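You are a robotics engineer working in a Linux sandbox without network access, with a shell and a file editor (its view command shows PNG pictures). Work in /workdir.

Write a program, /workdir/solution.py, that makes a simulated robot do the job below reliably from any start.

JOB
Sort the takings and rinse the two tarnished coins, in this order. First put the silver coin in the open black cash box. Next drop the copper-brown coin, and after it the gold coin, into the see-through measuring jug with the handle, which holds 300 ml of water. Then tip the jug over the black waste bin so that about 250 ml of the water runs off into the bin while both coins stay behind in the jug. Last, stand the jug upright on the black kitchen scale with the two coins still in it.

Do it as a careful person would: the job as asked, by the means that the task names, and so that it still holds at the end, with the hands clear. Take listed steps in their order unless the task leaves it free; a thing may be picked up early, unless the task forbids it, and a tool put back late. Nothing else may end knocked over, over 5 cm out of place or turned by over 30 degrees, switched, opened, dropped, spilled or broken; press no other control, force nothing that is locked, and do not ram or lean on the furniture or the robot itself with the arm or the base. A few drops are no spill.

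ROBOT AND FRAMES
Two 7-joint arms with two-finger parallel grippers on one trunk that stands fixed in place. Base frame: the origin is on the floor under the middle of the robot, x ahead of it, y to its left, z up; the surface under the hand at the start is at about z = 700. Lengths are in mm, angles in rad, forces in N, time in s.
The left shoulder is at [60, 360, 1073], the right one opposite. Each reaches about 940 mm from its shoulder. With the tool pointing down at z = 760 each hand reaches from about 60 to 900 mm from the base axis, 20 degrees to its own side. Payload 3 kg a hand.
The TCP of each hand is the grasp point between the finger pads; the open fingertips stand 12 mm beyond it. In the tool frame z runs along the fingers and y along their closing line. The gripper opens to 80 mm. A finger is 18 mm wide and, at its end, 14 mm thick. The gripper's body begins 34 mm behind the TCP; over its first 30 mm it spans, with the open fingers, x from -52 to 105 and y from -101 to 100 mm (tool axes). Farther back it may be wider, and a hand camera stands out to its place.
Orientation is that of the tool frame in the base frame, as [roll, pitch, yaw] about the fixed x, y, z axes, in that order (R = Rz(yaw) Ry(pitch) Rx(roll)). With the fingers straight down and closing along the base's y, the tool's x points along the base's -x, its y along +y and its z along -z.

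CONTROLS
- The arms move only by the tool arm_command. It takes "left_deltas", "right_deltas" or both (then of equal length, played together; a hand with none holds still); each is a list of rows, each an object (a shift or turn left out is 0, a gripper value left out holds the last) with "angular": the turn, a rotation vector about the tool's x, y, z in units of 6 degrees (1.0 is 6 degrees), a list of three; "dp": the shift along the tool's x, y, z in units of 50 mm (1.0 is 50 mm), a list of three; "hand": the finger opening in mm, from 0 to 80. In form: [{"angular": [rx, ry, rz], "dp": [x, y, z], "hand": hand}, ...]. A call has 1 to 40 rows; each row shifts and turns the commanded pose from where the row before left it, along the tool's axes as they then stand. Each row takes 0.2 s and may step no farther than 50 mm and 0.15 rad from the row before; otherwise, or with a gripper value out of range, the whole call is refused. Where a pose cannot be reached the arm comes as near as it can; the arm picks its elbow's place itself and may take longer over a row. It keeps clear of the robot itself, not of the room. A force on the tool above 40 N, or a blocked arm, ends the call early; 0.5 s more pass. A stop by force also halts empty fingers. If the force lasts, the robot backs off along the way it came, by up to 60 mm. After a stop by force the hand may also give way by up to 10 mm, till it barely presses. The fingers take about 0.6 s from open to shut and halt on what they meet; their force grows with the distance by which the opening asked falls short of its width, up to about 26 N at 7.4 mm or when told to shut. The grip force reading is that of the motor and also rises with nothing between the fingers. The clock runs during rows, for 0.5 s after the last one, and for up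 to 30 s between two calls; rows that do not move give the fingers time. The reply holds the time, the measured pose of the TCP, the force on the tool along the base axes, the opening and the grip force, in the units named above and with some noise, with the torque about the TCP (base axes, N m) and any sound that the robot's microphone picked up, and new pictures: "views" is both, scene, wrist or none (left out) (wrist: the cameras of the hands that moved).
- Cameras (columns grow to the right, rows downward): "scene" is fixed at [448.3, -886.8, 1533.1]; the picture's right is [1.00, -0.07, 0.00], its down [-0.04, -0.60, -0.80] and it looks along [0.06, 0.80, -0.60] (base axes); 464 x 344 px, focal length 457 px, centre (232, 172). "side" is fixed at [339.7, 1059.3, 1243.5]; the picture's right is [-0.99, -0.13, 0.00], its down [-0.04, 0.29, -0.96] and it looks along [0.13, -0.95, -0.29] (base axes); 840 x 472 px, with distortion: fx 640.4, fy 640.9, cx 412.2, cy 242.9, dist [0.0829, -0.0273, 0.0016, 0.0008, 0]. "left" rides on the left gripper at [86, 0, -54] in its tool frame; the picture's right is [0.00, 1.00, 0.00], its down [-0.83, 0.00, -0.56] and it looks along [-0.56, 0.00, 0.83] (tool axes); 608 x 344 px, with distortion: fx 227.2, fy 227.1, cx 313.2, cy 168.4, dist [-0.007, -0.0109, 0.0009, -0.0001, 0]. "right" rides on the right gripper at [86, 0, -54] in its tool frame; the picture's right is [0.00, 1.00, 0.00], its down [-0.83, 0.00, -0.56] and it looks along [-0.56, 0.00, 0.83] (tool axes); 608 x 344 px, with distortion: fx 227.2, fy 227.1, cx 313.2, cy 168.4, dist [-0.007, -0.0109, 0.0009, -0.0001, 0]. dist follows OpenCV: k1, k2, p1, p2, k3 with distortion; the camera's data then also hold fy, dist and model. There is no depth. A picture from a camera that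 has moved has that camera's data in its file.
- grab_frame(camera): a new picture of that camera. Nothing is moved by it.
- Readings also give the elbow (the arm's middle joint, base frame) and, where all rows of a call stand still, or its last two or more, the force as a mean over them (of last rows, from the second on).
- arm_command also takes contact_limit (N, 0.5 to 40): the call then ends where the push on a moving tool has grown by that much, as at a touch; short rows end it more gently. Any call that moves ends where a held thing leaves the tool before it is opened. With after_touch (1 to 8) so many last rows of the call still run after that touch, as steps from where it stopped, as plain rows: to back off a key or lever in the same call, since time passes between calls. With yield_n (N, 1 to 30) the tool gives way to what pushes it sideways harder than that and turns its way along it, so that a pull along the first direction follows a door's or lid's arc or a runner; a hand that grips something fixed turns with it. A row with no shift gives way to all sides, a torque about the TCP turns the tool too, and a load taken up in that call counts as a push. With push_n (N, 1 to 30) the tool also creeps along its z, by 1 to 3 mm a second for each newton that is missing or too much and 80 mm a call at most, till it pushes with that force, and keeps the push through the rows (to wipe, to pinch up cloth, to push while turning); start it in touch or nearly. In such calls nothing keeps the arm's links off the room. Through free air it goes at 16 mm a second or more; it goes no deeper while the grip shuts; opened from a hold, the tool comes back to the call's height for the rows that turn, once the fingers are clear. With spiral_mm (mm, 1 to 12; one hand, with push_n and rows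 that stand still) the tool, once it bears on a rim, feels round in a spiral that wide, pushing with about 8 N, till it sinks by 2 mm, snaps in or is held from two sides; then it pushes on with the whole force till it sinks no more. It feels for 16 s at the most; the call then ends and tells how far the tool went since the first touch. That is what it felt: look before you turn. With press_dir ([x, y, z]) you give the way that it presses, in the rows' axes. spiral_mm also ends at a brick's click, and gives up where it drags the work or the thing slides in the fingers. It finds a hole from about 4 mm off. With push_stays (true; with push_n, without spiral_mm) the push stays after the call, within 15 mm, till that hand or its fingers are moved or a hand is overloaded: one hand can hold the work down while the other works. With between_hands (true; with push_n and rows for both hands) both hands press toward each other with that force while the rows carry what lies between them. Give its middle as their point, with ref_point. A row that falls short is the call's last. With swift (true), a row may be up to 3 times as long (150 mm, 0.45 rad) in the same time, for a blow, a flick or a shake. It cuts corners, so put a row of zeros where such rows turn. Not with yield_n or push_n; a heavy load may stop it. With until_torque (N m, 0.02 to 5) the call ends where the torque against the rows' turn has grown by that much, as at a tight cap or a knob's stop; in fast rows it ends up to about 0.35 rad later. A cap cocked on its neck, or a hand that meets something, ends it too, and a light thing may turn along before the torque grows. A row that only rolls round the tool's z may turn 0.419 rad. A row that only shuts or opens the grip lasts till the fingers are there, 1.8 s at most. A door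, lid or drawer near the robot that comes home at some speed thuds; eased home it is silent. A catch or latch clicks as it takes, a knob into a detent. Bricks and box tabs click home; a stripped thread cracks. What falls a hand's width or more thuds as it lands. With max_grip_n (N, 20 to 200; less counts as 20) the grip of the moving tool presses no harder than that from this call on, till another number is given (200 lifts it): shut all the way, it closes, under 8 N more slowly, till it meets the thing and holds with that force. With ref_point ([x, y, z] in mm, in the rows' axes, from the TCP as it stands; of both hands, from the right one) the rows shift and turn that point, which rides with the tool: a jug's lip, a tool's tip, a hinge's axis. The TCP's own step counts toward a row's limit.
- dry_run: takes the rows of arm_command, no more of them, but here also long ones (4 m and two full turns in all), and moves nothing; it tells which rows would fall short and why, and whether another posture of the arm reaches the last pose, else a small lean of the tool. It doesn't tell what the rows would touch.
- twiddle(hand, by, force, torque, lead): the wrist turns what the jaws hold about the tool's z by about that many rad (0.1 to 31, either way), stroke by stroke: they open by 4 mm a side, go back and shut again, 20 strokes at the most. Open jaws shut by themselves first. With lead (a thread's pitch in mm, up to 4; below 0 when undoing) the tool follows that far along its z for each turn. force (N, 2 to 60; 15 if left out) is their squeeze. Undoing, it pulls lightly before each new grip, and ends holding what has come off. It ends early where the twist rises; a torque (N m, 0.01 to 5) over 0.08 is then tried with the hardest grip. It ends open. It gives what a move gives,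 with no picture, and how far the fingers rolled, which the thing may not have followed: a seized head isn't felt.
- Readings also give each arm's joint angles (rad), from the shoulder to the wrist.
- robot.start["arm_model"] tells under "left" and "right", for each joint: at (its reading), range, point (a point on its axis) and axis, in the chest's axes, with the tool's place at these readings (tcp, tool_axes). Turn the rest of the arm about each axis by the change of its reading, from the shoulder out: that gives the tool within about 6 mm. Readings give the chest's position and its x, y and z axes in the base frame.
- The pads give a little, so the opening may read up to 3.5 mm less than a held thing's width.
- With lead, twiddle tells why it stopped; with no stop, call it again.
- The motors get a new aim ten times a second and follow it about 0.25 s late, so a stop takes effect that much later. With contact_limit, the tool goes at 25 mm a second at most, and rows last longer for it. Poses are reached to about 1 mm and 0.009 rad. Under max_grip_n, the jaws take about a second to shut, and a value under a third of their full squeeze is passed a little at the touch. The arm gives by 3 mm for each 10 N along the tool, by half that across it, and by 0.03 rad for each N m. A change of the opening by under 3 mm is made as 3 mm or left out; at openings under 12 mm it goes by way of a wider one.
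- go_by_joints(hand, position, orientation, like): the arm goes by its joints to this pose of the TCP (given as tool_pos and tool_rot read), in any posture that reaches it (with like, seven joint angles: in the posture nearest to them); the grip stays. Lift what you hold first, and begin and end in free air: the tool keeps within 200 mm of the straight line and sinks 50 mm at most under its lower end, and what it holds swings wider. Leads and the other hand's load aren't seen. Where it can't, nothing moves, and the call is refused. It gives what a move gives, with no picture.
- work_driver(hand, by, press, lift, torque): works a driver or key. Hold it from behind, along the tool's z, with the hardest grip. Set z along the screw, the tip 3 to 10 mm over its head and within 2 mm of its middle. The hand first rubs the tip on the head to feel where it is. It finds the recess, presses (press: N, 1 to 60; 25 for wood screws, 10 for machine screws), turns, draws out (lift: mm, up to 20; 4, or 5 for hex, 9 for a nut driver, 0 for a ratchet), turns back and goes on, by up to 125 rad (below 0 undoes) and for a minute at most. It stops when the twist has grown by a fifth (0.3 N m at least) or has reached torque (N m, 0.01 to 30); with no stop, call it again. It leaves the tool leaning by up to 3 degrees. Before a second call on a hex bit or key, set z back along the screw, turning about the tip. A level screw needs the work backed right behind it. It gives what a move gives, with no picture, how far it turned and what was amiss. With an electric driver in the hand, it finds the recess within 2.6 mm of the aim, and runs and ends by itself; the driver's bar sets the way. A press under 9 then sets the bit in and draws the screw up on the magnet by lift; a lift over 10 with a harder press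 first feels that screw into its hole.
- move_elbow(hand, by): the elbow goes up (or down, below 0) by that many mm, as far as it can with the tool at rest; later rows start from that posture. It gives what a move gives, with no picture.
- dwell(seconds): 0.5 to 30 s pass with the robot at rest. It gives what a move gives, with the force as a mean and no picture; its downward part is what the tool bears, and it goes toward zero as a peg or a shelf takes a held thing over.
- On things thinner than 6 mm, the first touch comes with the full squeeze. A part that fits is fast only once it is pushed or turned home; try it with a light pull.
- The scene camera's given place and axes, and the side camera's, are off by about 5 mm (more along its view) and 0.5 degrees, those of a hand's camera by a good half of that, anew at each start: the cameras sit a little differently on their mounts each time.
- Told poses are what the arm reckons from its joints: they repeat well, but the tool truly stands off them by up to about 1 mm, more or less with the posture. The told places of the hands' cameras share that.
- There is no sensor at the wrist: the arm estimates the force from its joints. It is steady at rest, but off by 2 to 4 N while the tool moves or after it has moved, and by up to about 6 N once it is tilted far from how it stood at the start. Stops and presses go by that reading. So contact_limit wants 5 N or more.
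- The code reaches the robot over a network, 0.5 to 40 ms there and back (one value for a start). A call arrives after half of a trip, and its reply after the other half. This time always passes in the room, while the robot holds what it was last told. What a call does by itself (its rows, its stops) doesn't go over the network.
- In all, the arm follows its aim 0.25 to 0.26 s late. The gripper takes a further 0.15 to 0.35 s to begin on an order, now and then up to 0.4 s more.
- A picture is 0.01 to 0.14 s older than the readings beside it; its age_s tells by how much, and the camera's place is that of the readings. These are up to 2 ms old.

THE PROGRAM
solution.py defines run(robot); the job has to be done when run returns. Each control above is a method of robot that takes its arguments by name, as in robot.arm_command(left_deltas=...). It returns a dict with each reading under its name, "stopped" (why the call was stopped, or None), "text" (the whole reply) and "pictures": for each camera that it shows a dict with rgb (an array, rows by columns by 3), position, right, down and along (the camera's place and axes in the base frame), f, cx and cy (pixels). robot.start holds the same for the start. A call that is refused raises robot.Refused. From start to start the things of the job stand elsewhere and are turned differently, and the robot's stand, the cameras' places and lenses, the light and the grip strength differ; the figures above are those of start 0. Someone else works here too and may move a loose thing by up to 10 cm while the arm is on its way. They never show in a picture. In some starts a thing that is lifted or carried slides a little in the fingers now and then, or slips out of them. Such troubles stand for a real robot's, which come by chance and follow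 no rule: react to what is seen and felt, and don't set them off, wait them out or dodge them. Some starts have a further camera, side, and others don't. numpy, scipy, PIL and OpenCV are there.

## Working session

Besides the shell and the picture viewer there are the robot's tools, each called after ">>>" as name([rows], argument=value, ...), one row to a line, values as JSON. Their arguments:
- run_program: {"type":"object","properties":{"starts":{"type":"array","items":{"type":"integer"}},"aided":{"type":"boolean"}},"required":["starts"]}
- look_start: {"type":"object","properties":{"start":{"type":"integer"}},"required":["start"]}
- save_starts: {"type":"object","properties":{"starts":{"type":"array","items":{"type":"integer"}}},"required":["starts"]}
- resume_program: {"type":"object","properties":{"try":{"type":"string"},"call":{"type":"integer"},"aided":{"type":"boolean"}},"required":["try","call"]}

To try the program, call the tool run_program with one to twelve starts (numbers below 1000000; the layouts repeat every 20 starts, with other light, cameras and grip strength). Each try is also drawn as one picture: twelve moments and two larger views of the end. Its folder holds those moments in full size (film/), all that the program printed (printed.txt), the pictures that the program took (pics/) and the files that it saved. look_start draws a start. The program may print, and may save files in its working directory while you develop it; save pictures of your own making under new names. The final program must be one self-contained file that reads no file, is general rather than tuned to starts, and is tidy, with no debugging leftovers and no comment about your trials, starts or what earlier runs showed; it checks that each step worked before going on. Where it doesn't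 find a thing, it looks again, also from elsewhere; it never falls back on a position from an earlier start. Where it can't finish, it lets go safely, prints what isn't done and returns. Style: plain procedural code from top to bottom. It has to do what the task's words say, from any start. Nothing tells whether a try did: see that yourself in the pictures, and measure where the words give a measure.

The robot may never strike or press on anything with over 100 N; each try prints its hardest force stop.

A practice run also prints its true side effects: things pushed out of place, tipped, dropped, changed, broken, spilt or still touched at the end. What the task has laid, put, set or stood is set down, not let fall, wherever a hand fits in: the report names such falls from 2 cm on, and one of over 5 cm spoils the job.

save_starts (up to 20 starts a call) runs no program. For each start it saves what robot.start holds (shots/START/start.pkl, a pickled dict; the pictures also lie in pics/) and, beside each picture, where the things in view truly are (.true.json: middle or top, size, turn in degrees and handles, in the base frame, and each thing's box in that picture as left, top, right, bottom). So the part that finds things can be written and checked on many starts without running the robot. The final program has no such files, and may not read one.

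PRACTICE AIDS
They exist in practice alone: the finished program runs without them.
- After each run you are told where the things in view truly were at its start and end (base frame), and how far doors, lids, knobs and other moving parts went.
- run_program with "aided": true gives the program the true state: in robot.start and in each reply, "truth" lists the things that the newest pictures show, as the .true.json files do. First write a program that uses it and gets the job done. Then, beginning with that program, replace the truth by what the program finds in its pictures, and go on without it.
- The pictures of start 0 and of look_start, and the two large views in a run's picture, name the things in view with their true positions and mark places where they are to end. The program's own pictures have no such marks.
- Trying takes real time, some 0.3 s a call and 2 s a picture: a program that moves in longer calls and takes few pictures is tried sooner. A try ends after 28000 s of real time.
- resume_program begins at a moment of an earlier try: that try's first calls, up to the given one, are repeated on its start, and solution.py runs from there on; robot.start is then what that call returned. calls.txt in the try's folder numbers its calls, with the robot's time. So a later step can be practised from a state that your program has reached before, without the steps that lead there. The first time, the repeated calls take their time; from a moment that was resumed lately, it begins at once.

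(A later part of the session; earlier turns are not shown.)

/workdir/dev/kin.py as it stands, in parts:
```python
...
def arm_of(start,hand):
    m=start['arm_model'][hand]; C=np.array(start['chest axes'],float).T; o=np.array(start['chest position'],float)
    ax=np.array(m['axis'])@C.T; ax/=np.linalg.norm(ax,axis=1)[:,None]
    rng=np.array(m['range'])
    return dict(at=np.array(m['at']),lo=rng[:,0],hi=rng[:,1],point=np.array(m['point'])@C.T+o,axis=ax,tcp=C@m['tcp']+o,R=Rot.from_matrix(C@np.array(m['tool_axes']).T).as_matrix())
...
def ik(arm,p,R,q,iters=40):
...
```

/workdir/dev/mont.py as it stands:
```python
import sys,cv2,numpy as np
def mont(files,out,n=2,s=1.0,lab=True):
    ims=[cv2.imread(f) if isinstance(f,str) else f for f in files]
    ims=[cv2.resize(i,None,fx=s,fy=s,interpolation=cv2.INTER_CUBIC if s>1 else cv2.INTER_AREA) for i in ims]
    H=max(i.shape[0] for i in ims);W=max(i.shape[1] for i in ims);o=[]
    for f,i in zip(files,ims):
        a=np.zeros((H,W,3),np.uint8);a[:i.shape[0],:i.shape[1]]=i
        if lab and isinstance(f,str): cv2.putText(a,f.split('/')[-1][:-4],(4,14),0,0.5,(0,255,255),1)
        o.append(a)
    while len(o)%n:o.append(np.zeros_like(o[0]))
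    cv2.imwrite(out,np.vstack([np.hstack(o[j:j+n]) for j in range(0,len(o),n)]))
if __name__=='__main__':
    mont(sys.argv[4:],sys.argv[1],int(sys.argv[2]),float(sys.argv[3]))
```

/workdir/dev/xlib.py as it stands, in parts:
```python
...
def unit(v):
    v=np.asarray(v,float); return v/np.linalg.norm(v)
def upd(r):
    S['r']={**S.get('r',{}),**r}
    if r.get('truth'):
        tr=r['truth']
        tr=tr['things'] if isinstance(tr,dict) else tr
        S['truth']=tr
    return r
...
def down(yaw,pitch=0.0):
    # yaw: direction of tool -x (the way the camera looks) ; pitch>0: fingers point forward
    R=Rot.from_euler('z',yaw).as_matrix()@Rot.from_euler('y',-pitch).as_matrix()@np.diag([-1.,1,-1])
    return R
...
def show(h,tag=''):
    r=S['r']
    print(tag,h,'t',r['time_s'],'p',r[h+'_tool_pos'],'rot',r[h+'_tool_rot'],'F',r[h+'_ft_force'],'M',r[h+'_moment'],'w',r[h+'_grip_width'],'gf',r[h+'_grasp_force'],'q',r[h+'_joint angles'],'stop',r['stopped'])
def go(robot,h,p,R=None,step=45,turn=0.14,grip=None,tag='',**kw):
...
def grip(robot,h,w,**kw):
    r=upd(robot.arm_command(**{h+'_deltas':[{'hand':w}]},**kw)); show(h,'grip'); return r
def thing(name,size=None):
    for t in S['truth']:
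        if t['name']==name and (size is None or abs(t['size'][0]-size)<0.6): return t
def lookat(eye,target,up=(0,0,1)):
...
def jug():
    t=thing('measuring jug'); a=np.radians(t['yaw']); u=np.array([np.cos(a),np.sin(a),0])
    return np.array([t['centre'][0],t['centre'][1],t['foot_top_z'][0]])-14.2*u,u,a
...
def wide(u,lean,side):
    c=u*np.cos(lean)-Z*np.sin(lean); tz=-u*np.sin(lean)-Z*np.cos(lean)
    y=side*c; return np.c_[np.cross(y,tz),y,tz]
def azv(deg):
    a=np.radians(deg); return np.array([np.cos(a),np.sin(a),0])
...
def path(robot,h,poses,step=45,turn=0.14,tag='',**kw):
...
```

>>> run_program(starts=[0], aided=true)

```text
start 0: the program ran to its end; ended at 276 s after 125 calls; force stops 0; side effects: water jug is still touched; picture: runs/005_start0/film.png
truly, at the start (base frame, mm): coin middle [390.0, -129.0, 701.0], turned -98.0 degrees; cash box middle [773.0, -312.0, 726.0], turned -177.0 degrees; coin middle [405.0, -250.0, 701.0], turned -90.0 degrees; measuring jug middle [520.0, -50.0, 772.0], turned 130.0 degrees; coin middle [405.0, 150.0, 701.0], turned -90.0 degrees; waste bin middle [510.0, 350.0, 835.0], turned -90.0 degrees; kitchen scale pan top [778.0, 80.0, 718.0], turned -90.0 degrees
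truly, at the end (base frame, mm): coin middle [390.0, -129.0, 701.0], turned -98.0 degrees; cash box middle [773.0, -312.0, 726.0], turned -177.0 degrees; coin middle [405.0, -250.0, 701.0], turned -90.0 degrees; measuring jug middle [768.0, 92.0, 890.0], turned 129.0 degrees; coin middle [405.0, 150.0, 701.0], turned -90.0 degrees; waste bin middle [510.0, 350.0, 835.0], turned -90.0 degrees; kitchen scale pan top [778.0, 80.0, 718.0], turned -90.0 degrees; kitchen scale middle [760.0, 80.0, 709.0], turned -90.0 degrees; kitchen scale tare button middle [674.0, 25.0, 719.0], slid to -0.0 (shut 0.0, open 2.0); mailer lid middle [712.0, 300.0, 732.0], turned to -0.0 degrees (shut 0.0, open 125.0); mailer box middle [720.0, 300.0, 716.0], turned -90.0 degrees; sanding block middle [950.0, 180.0, 715.0], turned 0.0 degrees; slotted stand middle [890.0, 310.0, 706.0], turned -90.0 degrees; plywood card middle [690.0, -100.0, 701.0], turned -90.0 degrees; blank plaque middle [950.0, 30.0, 704.0], turned -90.0 degrees; ink pad middle [825.0, -100.0, 708.0], turned -90.0 degrees
truly, parts that move: kitchen scale tare button slides from 0 (shut) to 2 (open) mm: -0 at the start, -0 to -0 on the way, -0 at the end; cash box key turns from 0 (shut) to 90 (open) degrees: 0 at the start, 0 to 0 on the way, 0 at the end; mailer lid turns from 0 (shut) to 125 (open) degrees: -0 at the start, -0 to -0 on the way, -0 at the end; cupboard door turns from 0 (shut) to 110 (open) degrees: 0 at the start, 0 to 0 on the way, 0 at the end; point key slides from 0 (shut) to 2 (open) mm: -0 at the start, -0 to -0 on the way, -0 at the end; zero key slides from 0 (shut) to 2 (open) mm: -0 at the start, -0 to -0 on the way, -0 at the end; equals key slides from 0 (shut) to 2 (open) mm: -0 at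 the start, -0 to -0 on the way, -0 at the end; stop key slides from 0 (shut) to 3 (open) mm: -0 at the start, -0 to -0 on the way, -0 at the end
t [-3.138, 0.004, -3.14] F [2.2, -0.7, -1.5] M [0.1, 0.13, 0.0] w 48.1 gf 25.6 q [0.173, 0.089, 0.237, 1.85, -0.021, 1.201, 0.419] stop None
 left t 240.9 p [509.9, 475.9, 1171.4] rot [2.354, 0.002, -3.14] F [0.7, 1.9, -2.3] M [-0.21, 0.12, -0.02] w 48.1 gf 25.9 q [-0.173, -0.33, 0.182, 2.274, -0.766, 1.292, 0.26] stop None
th84 left t 248.2 p [509.9, 395.1, 1160.4] rot [1.674, 0.002, 3.14] F [2.4, 2.2, -1.4] M [-0.1, -0.11, 0.27] w 48.1 gf 25.4 q [-0.11, -0.096, 0.503, 2.281, -1.215, 1.792, 0.679] stop None
held left t 253.7 p [509.8, 395.3, 1160.5] rot [1.675, 0.002, -3.141] F [2.4, 2.2, -1.2] M [-0.08, -0.1, 0.26] w 48.1 gf 25.3 q [-0.11, -0.098, 0.503, 2.281, -1.215, 1.792, 0.679] stop None
   TRUTH th84 ([511.0, 433.0, 1094.0], 83.0, 85, [1001.0, 1188.0])
 left t 259.7 p [510.0, 499.5, 1115.8] rot [-3.138, -0.005, 3.14] F [0.4, 0.1, 0.3] M [0.09, -0.01, 0.02] w 48.1 gf 25.6 q [-0.126, -0.262, -0.162, 2.236, -0.042, 1.171, -0.267] stop None
 left t 262.8 p [600.6, 131.1, 1113.8] rot [3.138, 0.0, -3.14] F [0.8, 0.8, -1.3] M [-0.07, 0.04, -0.08] w 48.1 gf 25.1 q [0.18, 0.093, 0.232, 1.843, -0.026, 1.208, 0.419] stop None
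 left t 265.0 p [727.5, 139.4, 933.6] rot [-3.138, -0.002, -2.444] F [0.9, 0.6, -1.7] M [0.09, 0.14, 0.0] w 48.1 gf 24.8 q [0.211, 0.616, 0.133, 1.546, -0.087, 0.983, 1.066] stop None
 left t 266.7 p [727.4, 140.2, 840.8] rot [3.142, 0.0, -2.442] F [1.0, -0.1, -0.9] M [0.02, 0.08, -0.05] w 48.1 gf 25.6 q [0.227, 0.756, 0.11, 1.56, -0.103, 0.831, 1.075] stop None
 left t 267.9 p [728.8, 139.1, 834.6] rot [-3.135, 0.001, -2.442] F [1.7, -1.4, 0.4] M [-0.03, -0.09, -0.03] w 48.1 gf 25.2 q [0.227, 0.768, 0.11, 1.559, -0.103, 0.812, 1.075] stop None
grip left t 269.0 p [727.6, 139.2, 833.6] rot [3.136, 0.002, -2.442] F [0.3, -1.0, 0.3] M [0.03, -0.12, -0.13] w 76.2 gf 0.0 q [0.232, 0.773, 0.106, 1.552, -0.106, 0.826, 1.08] stop None
WEIGH 84 left t 272.2 p [728.4, 140.3, 833.7] rot [-3.14, -0.003, -2.444] F [0.9, -1.5, -0.8] M [0.11, 0.02, -0.22] w 76.2 gf 0.0 q [0.225, 0.773, 0.11, 1.552, -0.099, 0.824, 1.072] stop None
   TRUTH 84 ([769.0, 92.0, 790.0], 129.0, 0, [718.0, 863.0])
grip left t 273.9 p [728.2, 140.3, 833.8] rot [-3.138, 0.0, -2.443] F [1.2, -0.9, -0.8] M [0.02, 0.07, -0.2] w 48.1 gf 25.9 q [0.227, 0.77, 0.11, 1.559, -0.101, 0.817, 1.073] stop None
 left t 275.9 p [727.7, 139.8, 933.3] rot [-3.141, 0.0, -2.443] F [1.2, -0.2, -1.4] M [0.03, 0.13, -0.05] w 48.1 gf 26.2 q [0.223, 0.616, 0.117, 1.543, -0.08, 0.986, 1.061] stop None
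```

```bash
cd /workdir; grep -E "TRUTH|^th|held|WEIGH" runs/005_start0/printed.txt | cut -c1-130; ls runs/005_start0/pics/*.png | xargs -n1 basename | tr '\n' ' '
```

```text
WEIGH full left t 18.1 p [727.8, 140.2, 832.5] rot [3.123, 0.0, -2.44] F [0.5, -0.4, 2.0] M [-0.01, -0.08, 0.07] w 76.0 gf 0.1 q [
   TRUTH full ([766.0, 94.0, 790.0], 130.0, 0, [718.0, 863.0])
th50 left t 31.5 p [509.6, 470.4, 1169.6] rot [2.271, 0.0, 3.14] F [1.6, 3.0, -3.5] M [-0.35, -0.05, 0.17] w 48.1 gf 24.4 q [-0.13
th53 left t 32.6 p [509.9, 463.7, 1168.4] rot [2.213, -0.005, 3.14] F [1.2, 1.7, -2.7] M [-0.38, 0.02, 0.08] w 48.1 gf 24.6 q [-0.
th56 left t 33.7 p [509.8, 458.6, 1168.4] rot [2.168, 0.0, 3.142] F [1.1, 1.6, -3.0] M [-0.22, 0.0, -0.09] w 48.1 gf 24.7 q [-0.13
th58 left t 34.6 p [510.3, 455.4, 1167.8] rot [2.126, 0.005, -3.141] F [1.5, 2.0, -4.1] M [-0.18, 0.09, -0.05] w 48.1 gf 24.0 q [-
th60 left t 35.6 p [510.3, 451.1, 1165.2] rot [2.094, -0.002, 3.142] F [0.7, 2.8, -3.7] M [-0.3, -0.07, 0.16] w 48.1 gf 24.6 q [-0
th62 left t 36.5 p [509.8, 447.1, 1165.1] rot [2.06, 0.002, -3.142] F [0.9, 2.5, -4.3] M [-0.18, 0.15, 0.12] w 48.1 gf 24.2 q [-0.
th64 left t 37.4 p [509.8, 442.0, 1162.5] rot [2.025, -0.002, 3.141] F [1.3, 1.8, -2.5] M [-0.29, -0.06, 0.16] w 48.1 gf 24.9 q [-
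held left t 43.0 p [509.8, 442.2, 1162.8] rot [2.025, -0.002, 3.141] F [1.0, 1.8, -1.9] M [-0.27, -0.08, 0.15] w 48.1 gf 23.8 q [-
   TRUTH th64 ([509.0, 456.0, 1088.0], 90.0, 66, [979.0, 1197.0])
WEIGH 64 left t 59.9 p [727.5, 139.6, 833.8] rot [3.14, 0.003, -2.441] F [0.4, -0.4, 0.8] M [-0.09, -0.08, 0.01] w 76.0 gf 0.2 q [
   TRUTH 64 ([766.0, 93.0, 790.0], 129.0, 0, [718.0, 863.0])
th66 left t 76.2 p [510.6, 437.9, 1160.5] rot [1.983, -0.002, 3.142] F [1.8, 2.1, -2.4] M [-0.19, 0.03, 0.05] w 48.3 gf 26.0 q [-0
th68 left t 77.3 p [509.9, 433.6, 1160.2] rot [1.955, 0.002, -3.14] F [1.6, 1.5, -2.0] M [-0.31, -0.08, 0.19] w 48.3 gf 25.5 q [-0
th70 left t 78.2 p [509.6, 430.3, 1157.5] rot [1.92, -0.007, 3.135] F [1.0, 2.0, -1.0] M [-0.33, 0.02, 0.13] w 48.3 gf 26.1 q [-0.
held left t 83.8 p [509.6, 430.2, 1157.8] rot [1.922, -0.005, 3.134] F [1.1, 1.9, -0.7] M [-0.31, 0.03, 0.15] w 48.3 gf 25.7 q [-0
   TRUTH th70 ([509.0, 450.0, 1084.0], 87.0, 70, [977.0, 1192.0])
WEIGH 70 left t 101.1 p [728.1, 139.7, 833.2] rot [-3.135, 0.002, -2.445] F [0.9, -1.2, -0.1] M [-0.02, 0.0, 0.05] w 76.2 gf 0.0 q
   TRUTH 70 ([768.0, 92.0, 790.0], 130.0, 0, [718.0, 863.0])
th72 left t 118.8 p [510.0, 425.1, 1154.2] rot [1.883, 0.0, 3.14] F [1.3, 3.0, -2.5] M [-0.17, 0.02, 0.21] w 48.3 gf 25.6 q [-0.09
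th75 left t 119.9 p [510.0, 417.6, 1152.9] rot [1.827, 0.007, -3.134] F [1.5, 2.4, -2.9] M [-0.14, -0.11, 0.21] w 48.3 gf 26.1 q [
held left t 125.4 p [510.0, 417.7, 1152.5] rot [1.829, 0.007, -3.134] F [1.6, 1.9, -2.6] M [-0.1, -0.05, 0.25] w 48.1 gf 25.8 q [-
   TRUTH th75 ([510.0, 444.0, 1081.0], 90.0, 76, [979.0, 1183.0])
WEIGH 75 left t 143.1 p [728.3, 139.3, 834.0] rot [3.141, 0.005, -2.443] F [0.5, -0.4, 1.3] M [-0.13, -0.02, 0.0] w 76.2 gf 0.1 q 
   TRUTH 75 ([768.0, 92.0, 790.0], 130.0, 0, [718.0, 863.0])
th78 left t 161.3 p [511.1, 411.0, 1156.0] rot [1.779, 0.005, -3.142] F [1.6, 0.9, -1.8] M [-0.2, 0.09, 0.22] w 48.1 gf 25.8 q [-0
held left t 166.9 p [511.0, 411.0, 1155.7] rot [1.779, 0.003, -3.142] F [1.7, 0.9, -2.0] M [-0.19, 0.1, 0.26] w 48.1 gf 25.8 q [-0
   TRUTH th78 ([511.0, 441.0, 1086.0], 89.0, 78, [986.0, 1186.0])
WEIGH 78 left t 186.1 p [728.4, 140.1, 834.1] rot [3.136, -0.002, -2.447] F [1.4, -0.2, 1.7] M [-0.08, 0.02, 0.01] w 76.2 gf 0.0 q
   TRUTH 78 ([769.0, 91.0, 790.0], 130.0, 0, [718.0, 863.0])
th81 left t 205.0 p [509.4, 403.5, 1158.1] rot [1.721, -0.009, 3.138] F [2.1, 2.8, -2.0] M [-0.18, -0.03, 0.21] w 48.3 gf 26.1 q [
held left t 210.5 p [509.5, 403.5, 1158.3] rot [1.723, -0.007, 3.138] F [2.2, 2.8, -1.5] M [-0.2, -0.01, 0.17] w 48.1 gf 25.9 q [-
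   TRUTH th81 ([510.0, 437.0, 1090.0], 87.0, 81, [993.0, 1187.0])
WEIGH 81 left t 228.9 p [728.0, 139.2, 834.5] rot [-3.138, 0.0, -2.445] F [1.9, 1.0, 1.5] M [-0.11, 0.05, 0.02] w 76.2 gf 0.0 q [0
   TRUTH 81 ([769.0, 93.0, 790.0], 130.0, 0, [718.0, 863.0])
th84 left t 248.2 p [509.9, 395.1, 1160.4] rot [1.674, 0.002, 3.14] F [2.4, 2.2, -1.4] M [-0.1, -0.11, 0.27] w 48.1 gf 25.4 q [-0.
held left t 253.7 p [509.8, 395.3, 1160.5] rot [1.675, 0.002, -3.141] F [2.4, 2.2, -1.2] M [-0.08, -0.1, 0.26] w 48.1 gf 25.3 q [-
   TRUTH th84 ([511.0, 433.0, 1094.0], 83.0, 85, [1001.0, 1188.0])
WEIGH 84 left t 272.2 p [728.4, 140.3, 833.7] rot [-3.14, -0.003, -2.444] F [0.9, -1.5, -0.8] M [0.11, 0.02, -0.22] w 76.2 gf 0.0 
   TRUTH 84 ([769.0, 92.0, 790.0], 129.0, 0, [718.0, 863.0])
000_left.png 000_right.png 000_scene.png 000_side.png 013_left.png 014_scene.png 021_left.png 021_scene.png 022_left.png 023_left.png 024_left.png 025_left.png 026_left.png 027_left.png 027_scene.png 028_side.png 031_scene.png 032_left.png 042_left.png 043_scene.png 050_left.png 051_left.png 053_left.png 053_scene.png 056_scene.png 057_left.png 068_left.png 069_scene.png 076_left.png 077_left.png 080_scene.png 081_left.png 091_left.png 092_scene.png 098_left.png 101_scene.png 102_left.png 111_left.png 113_scene.png 119_left.png 122_scene.png 123_left.png 132_left.png 133_scene.png 138_left.png 141_scene.png 142_left.png 151_left.png 152_scene.png 
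```

```bash
cd /workdir; P=runs/005_start0/pics; python3 dev/mont.py v/a.png 3 1.0 $P/{013,042,068,091,111,132,151,021,023,025,026,027,032,057,081,102,123,142}_left.png;  python3 dev/mont.py v/b.png 2 1.0 $P/028_side.png $P/027_scene.png
```

```text
(no output)
```

View /workdir/v/a.png

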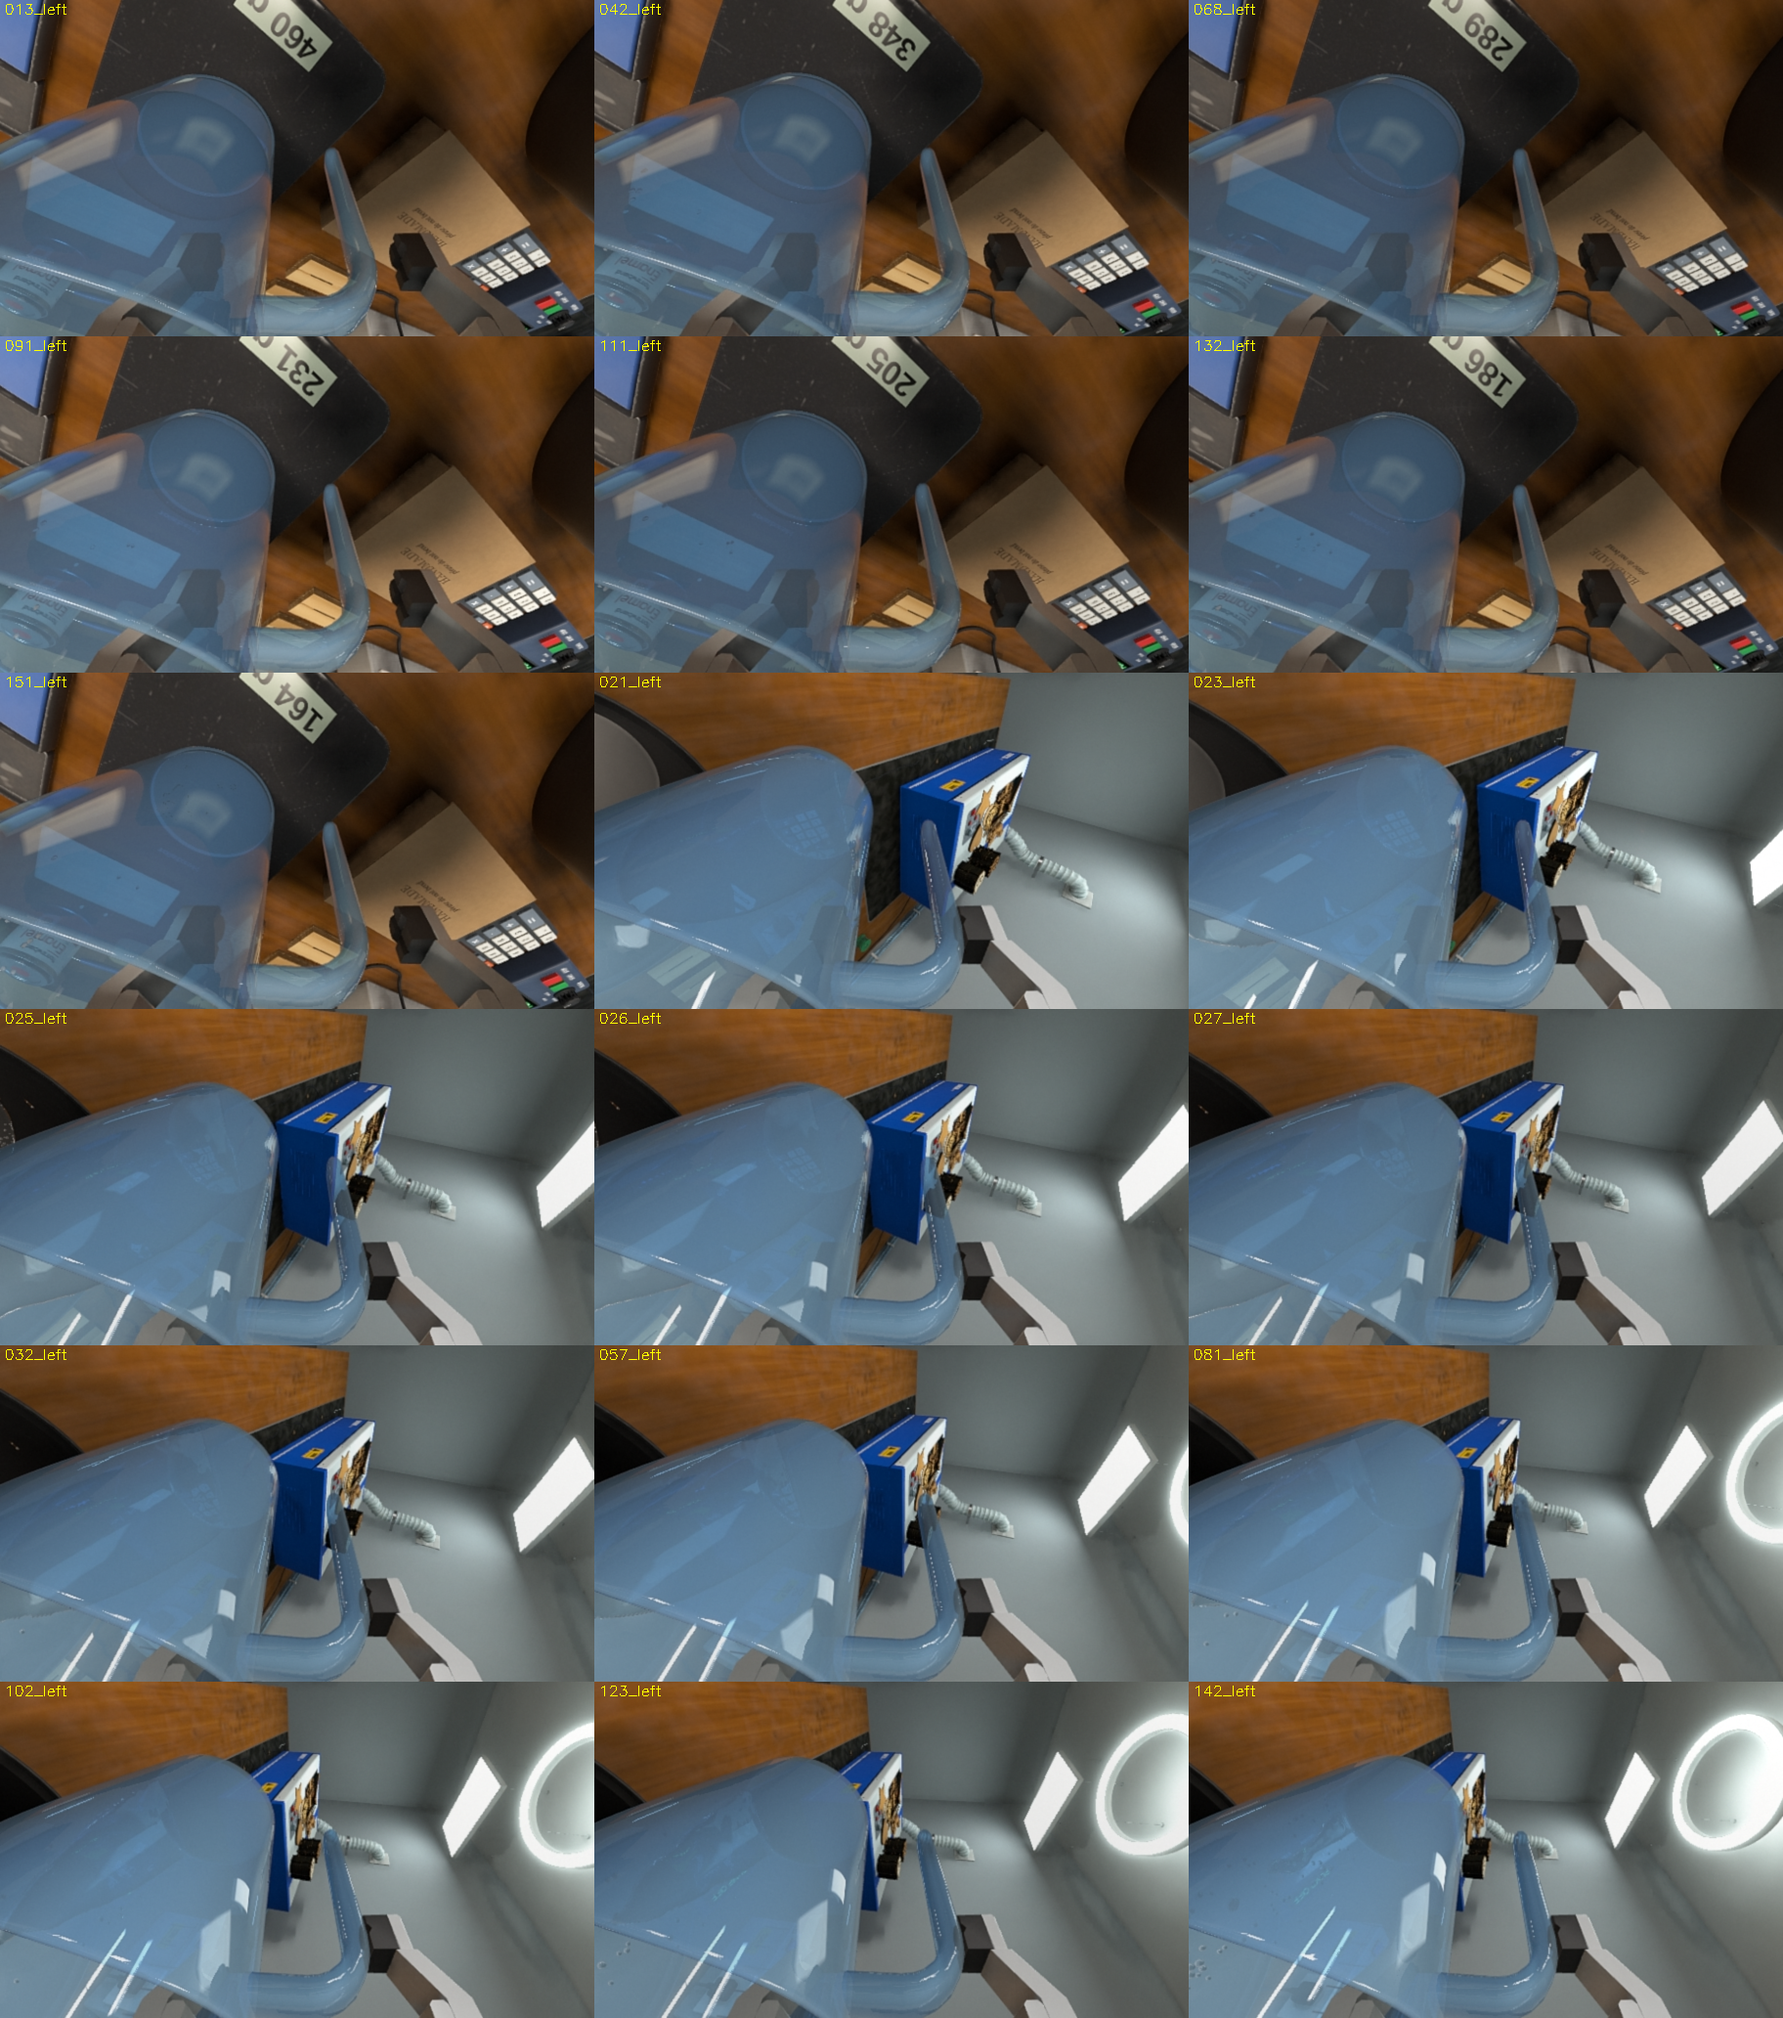

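View /workdir/v/b.png

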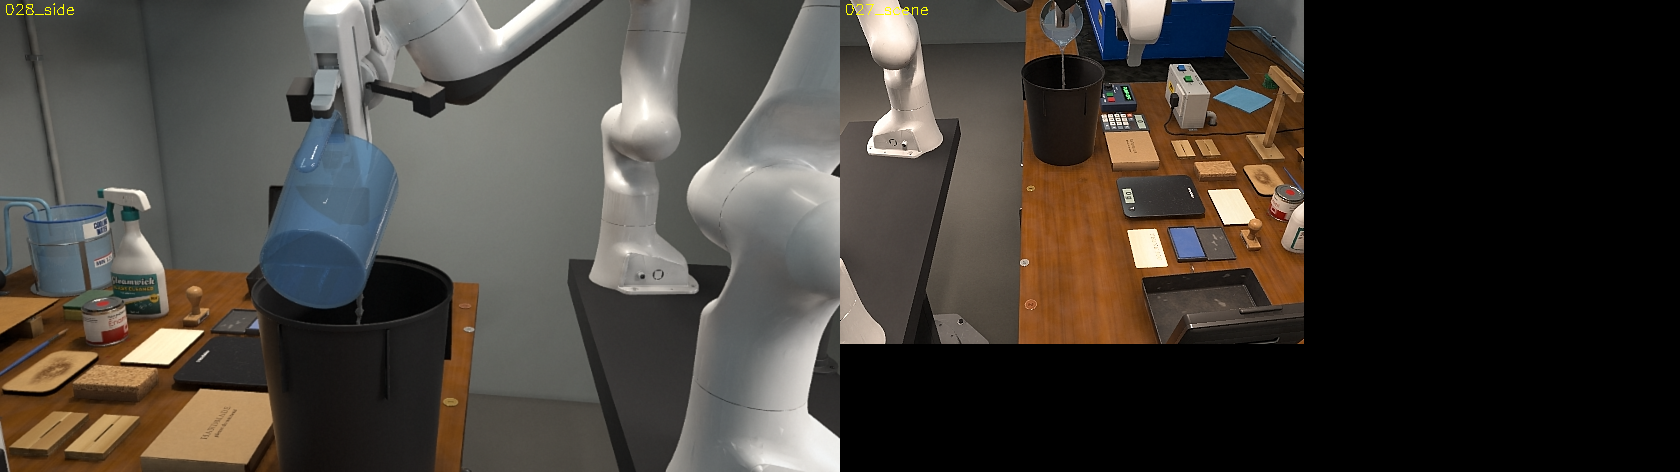

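```bash
cd /workdir/dev; cat >> xlib.py <<'EOF'
def best_ik(arm,P,RR):
    best=None;n=len(P)
    for q7 in (-3,-1.5,0,1.5):
        q0=np.tile(arm['at'],(n,1));q0[:,6]=q7
        r=ik(arm,np.array(P),np.array(RR),q0)
        if best is None: best=list(r)
        else:
            k=(r[2]-r[1])>(best[2]-best[1])
            for b,x in zip(best,r): b[k]=x[k]
    return best
def goj(robot,h,p,R,q):
    r=upd(robot.go_by_joints(hand=h,position=list(map(float,p)),orientation=Rot.from_matrix(R).as_euler('xyz').tolist(),like=list(map(float,q))))
    show(h,'goj'); print('      like',np.round(q,2)); return r
EOF
cat > e4.py <<'EOF'
def run(robot):
    upd(robot.start); h='left'; lean=np.radians(10); arm=arm_of(robot.start,h)
    B=np.array(thing('waste bin')['centre']); Sc=np.array(thing('kitchen scale pan')['top'])
    A,u,a=jug()
    go(robot,'right',[350,-500,1200],down(0))
    d=unit((A-[60,360,0])*[1,1,0])
    for dist,zc in ((200,260),(170,150)):
        p,R=lookat(A-d*dist+Z*zc,A+Z*60,up=Z)
        q,err,mg=best_ik(arm,[p],[R]); print(err,mg)
        if dist==200: go(robot,h,[p[0],p[1],1150],down(np.arctan2(d[1],d[0])))
        if p[2]>870 or np.linalg.norm((p-A)[:2])>110: go(robot,h,p,R,views='wrist')
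    go(robot,h,A+Z*330+u*78,down(np.arctan2(d[1],d[0])))
    p=A+u*78+Z*114
    q,err,mg=best_ik(arm,[p+Z*120]*2,[wide(u,lean,1),wide(u,lean,-1)]); k=np.argmax(mg-err); side=(1,-1)[k]
    R=wide(u,lean,side); goj(robot,h,p+Z*120,R,q[k])
    go(robot,h,p-R[:,2]*50,R,grip=76); go(robot,h,p,R,step=20,views='wrist'); grip(robot,h,0); go(robot,h,p+Z*150,R,step=15,views='wrist')
    us=unit((np.array([60,360,0])-Sc)*[1,1,0]); Rs=wide(us,lean,side); ps=Sc+us*84+Z*114
    a1=np.arctan2(us[1],us[0]); a0=a1+(a-a1+np.pi)%(2*np.pi)-np.pi
    path(robot,h,[(A+Z*264+azv(np.degrees(t))*78,wide(azv(np.degrees(t)),lean,side)) for t in np.linspace(a0,a1,8)],turn=0.1)
    go(robot,h,ps+Z*100,Rs,step=30); go(robot,h,ps+Z*12,Rs,step=20); go(robot,h,ps+Z*2,Rs,step=3)
    grip(robot,h,76); upd(robot.dwell(seconds=2)); go(robot,h,ps-Rs[:,2]*50,Rs,views='wrist',tag='WEIGH')
EOF
cat xlib.py kin.py e4.py > ../solution.py
```

```text
(no output)
```

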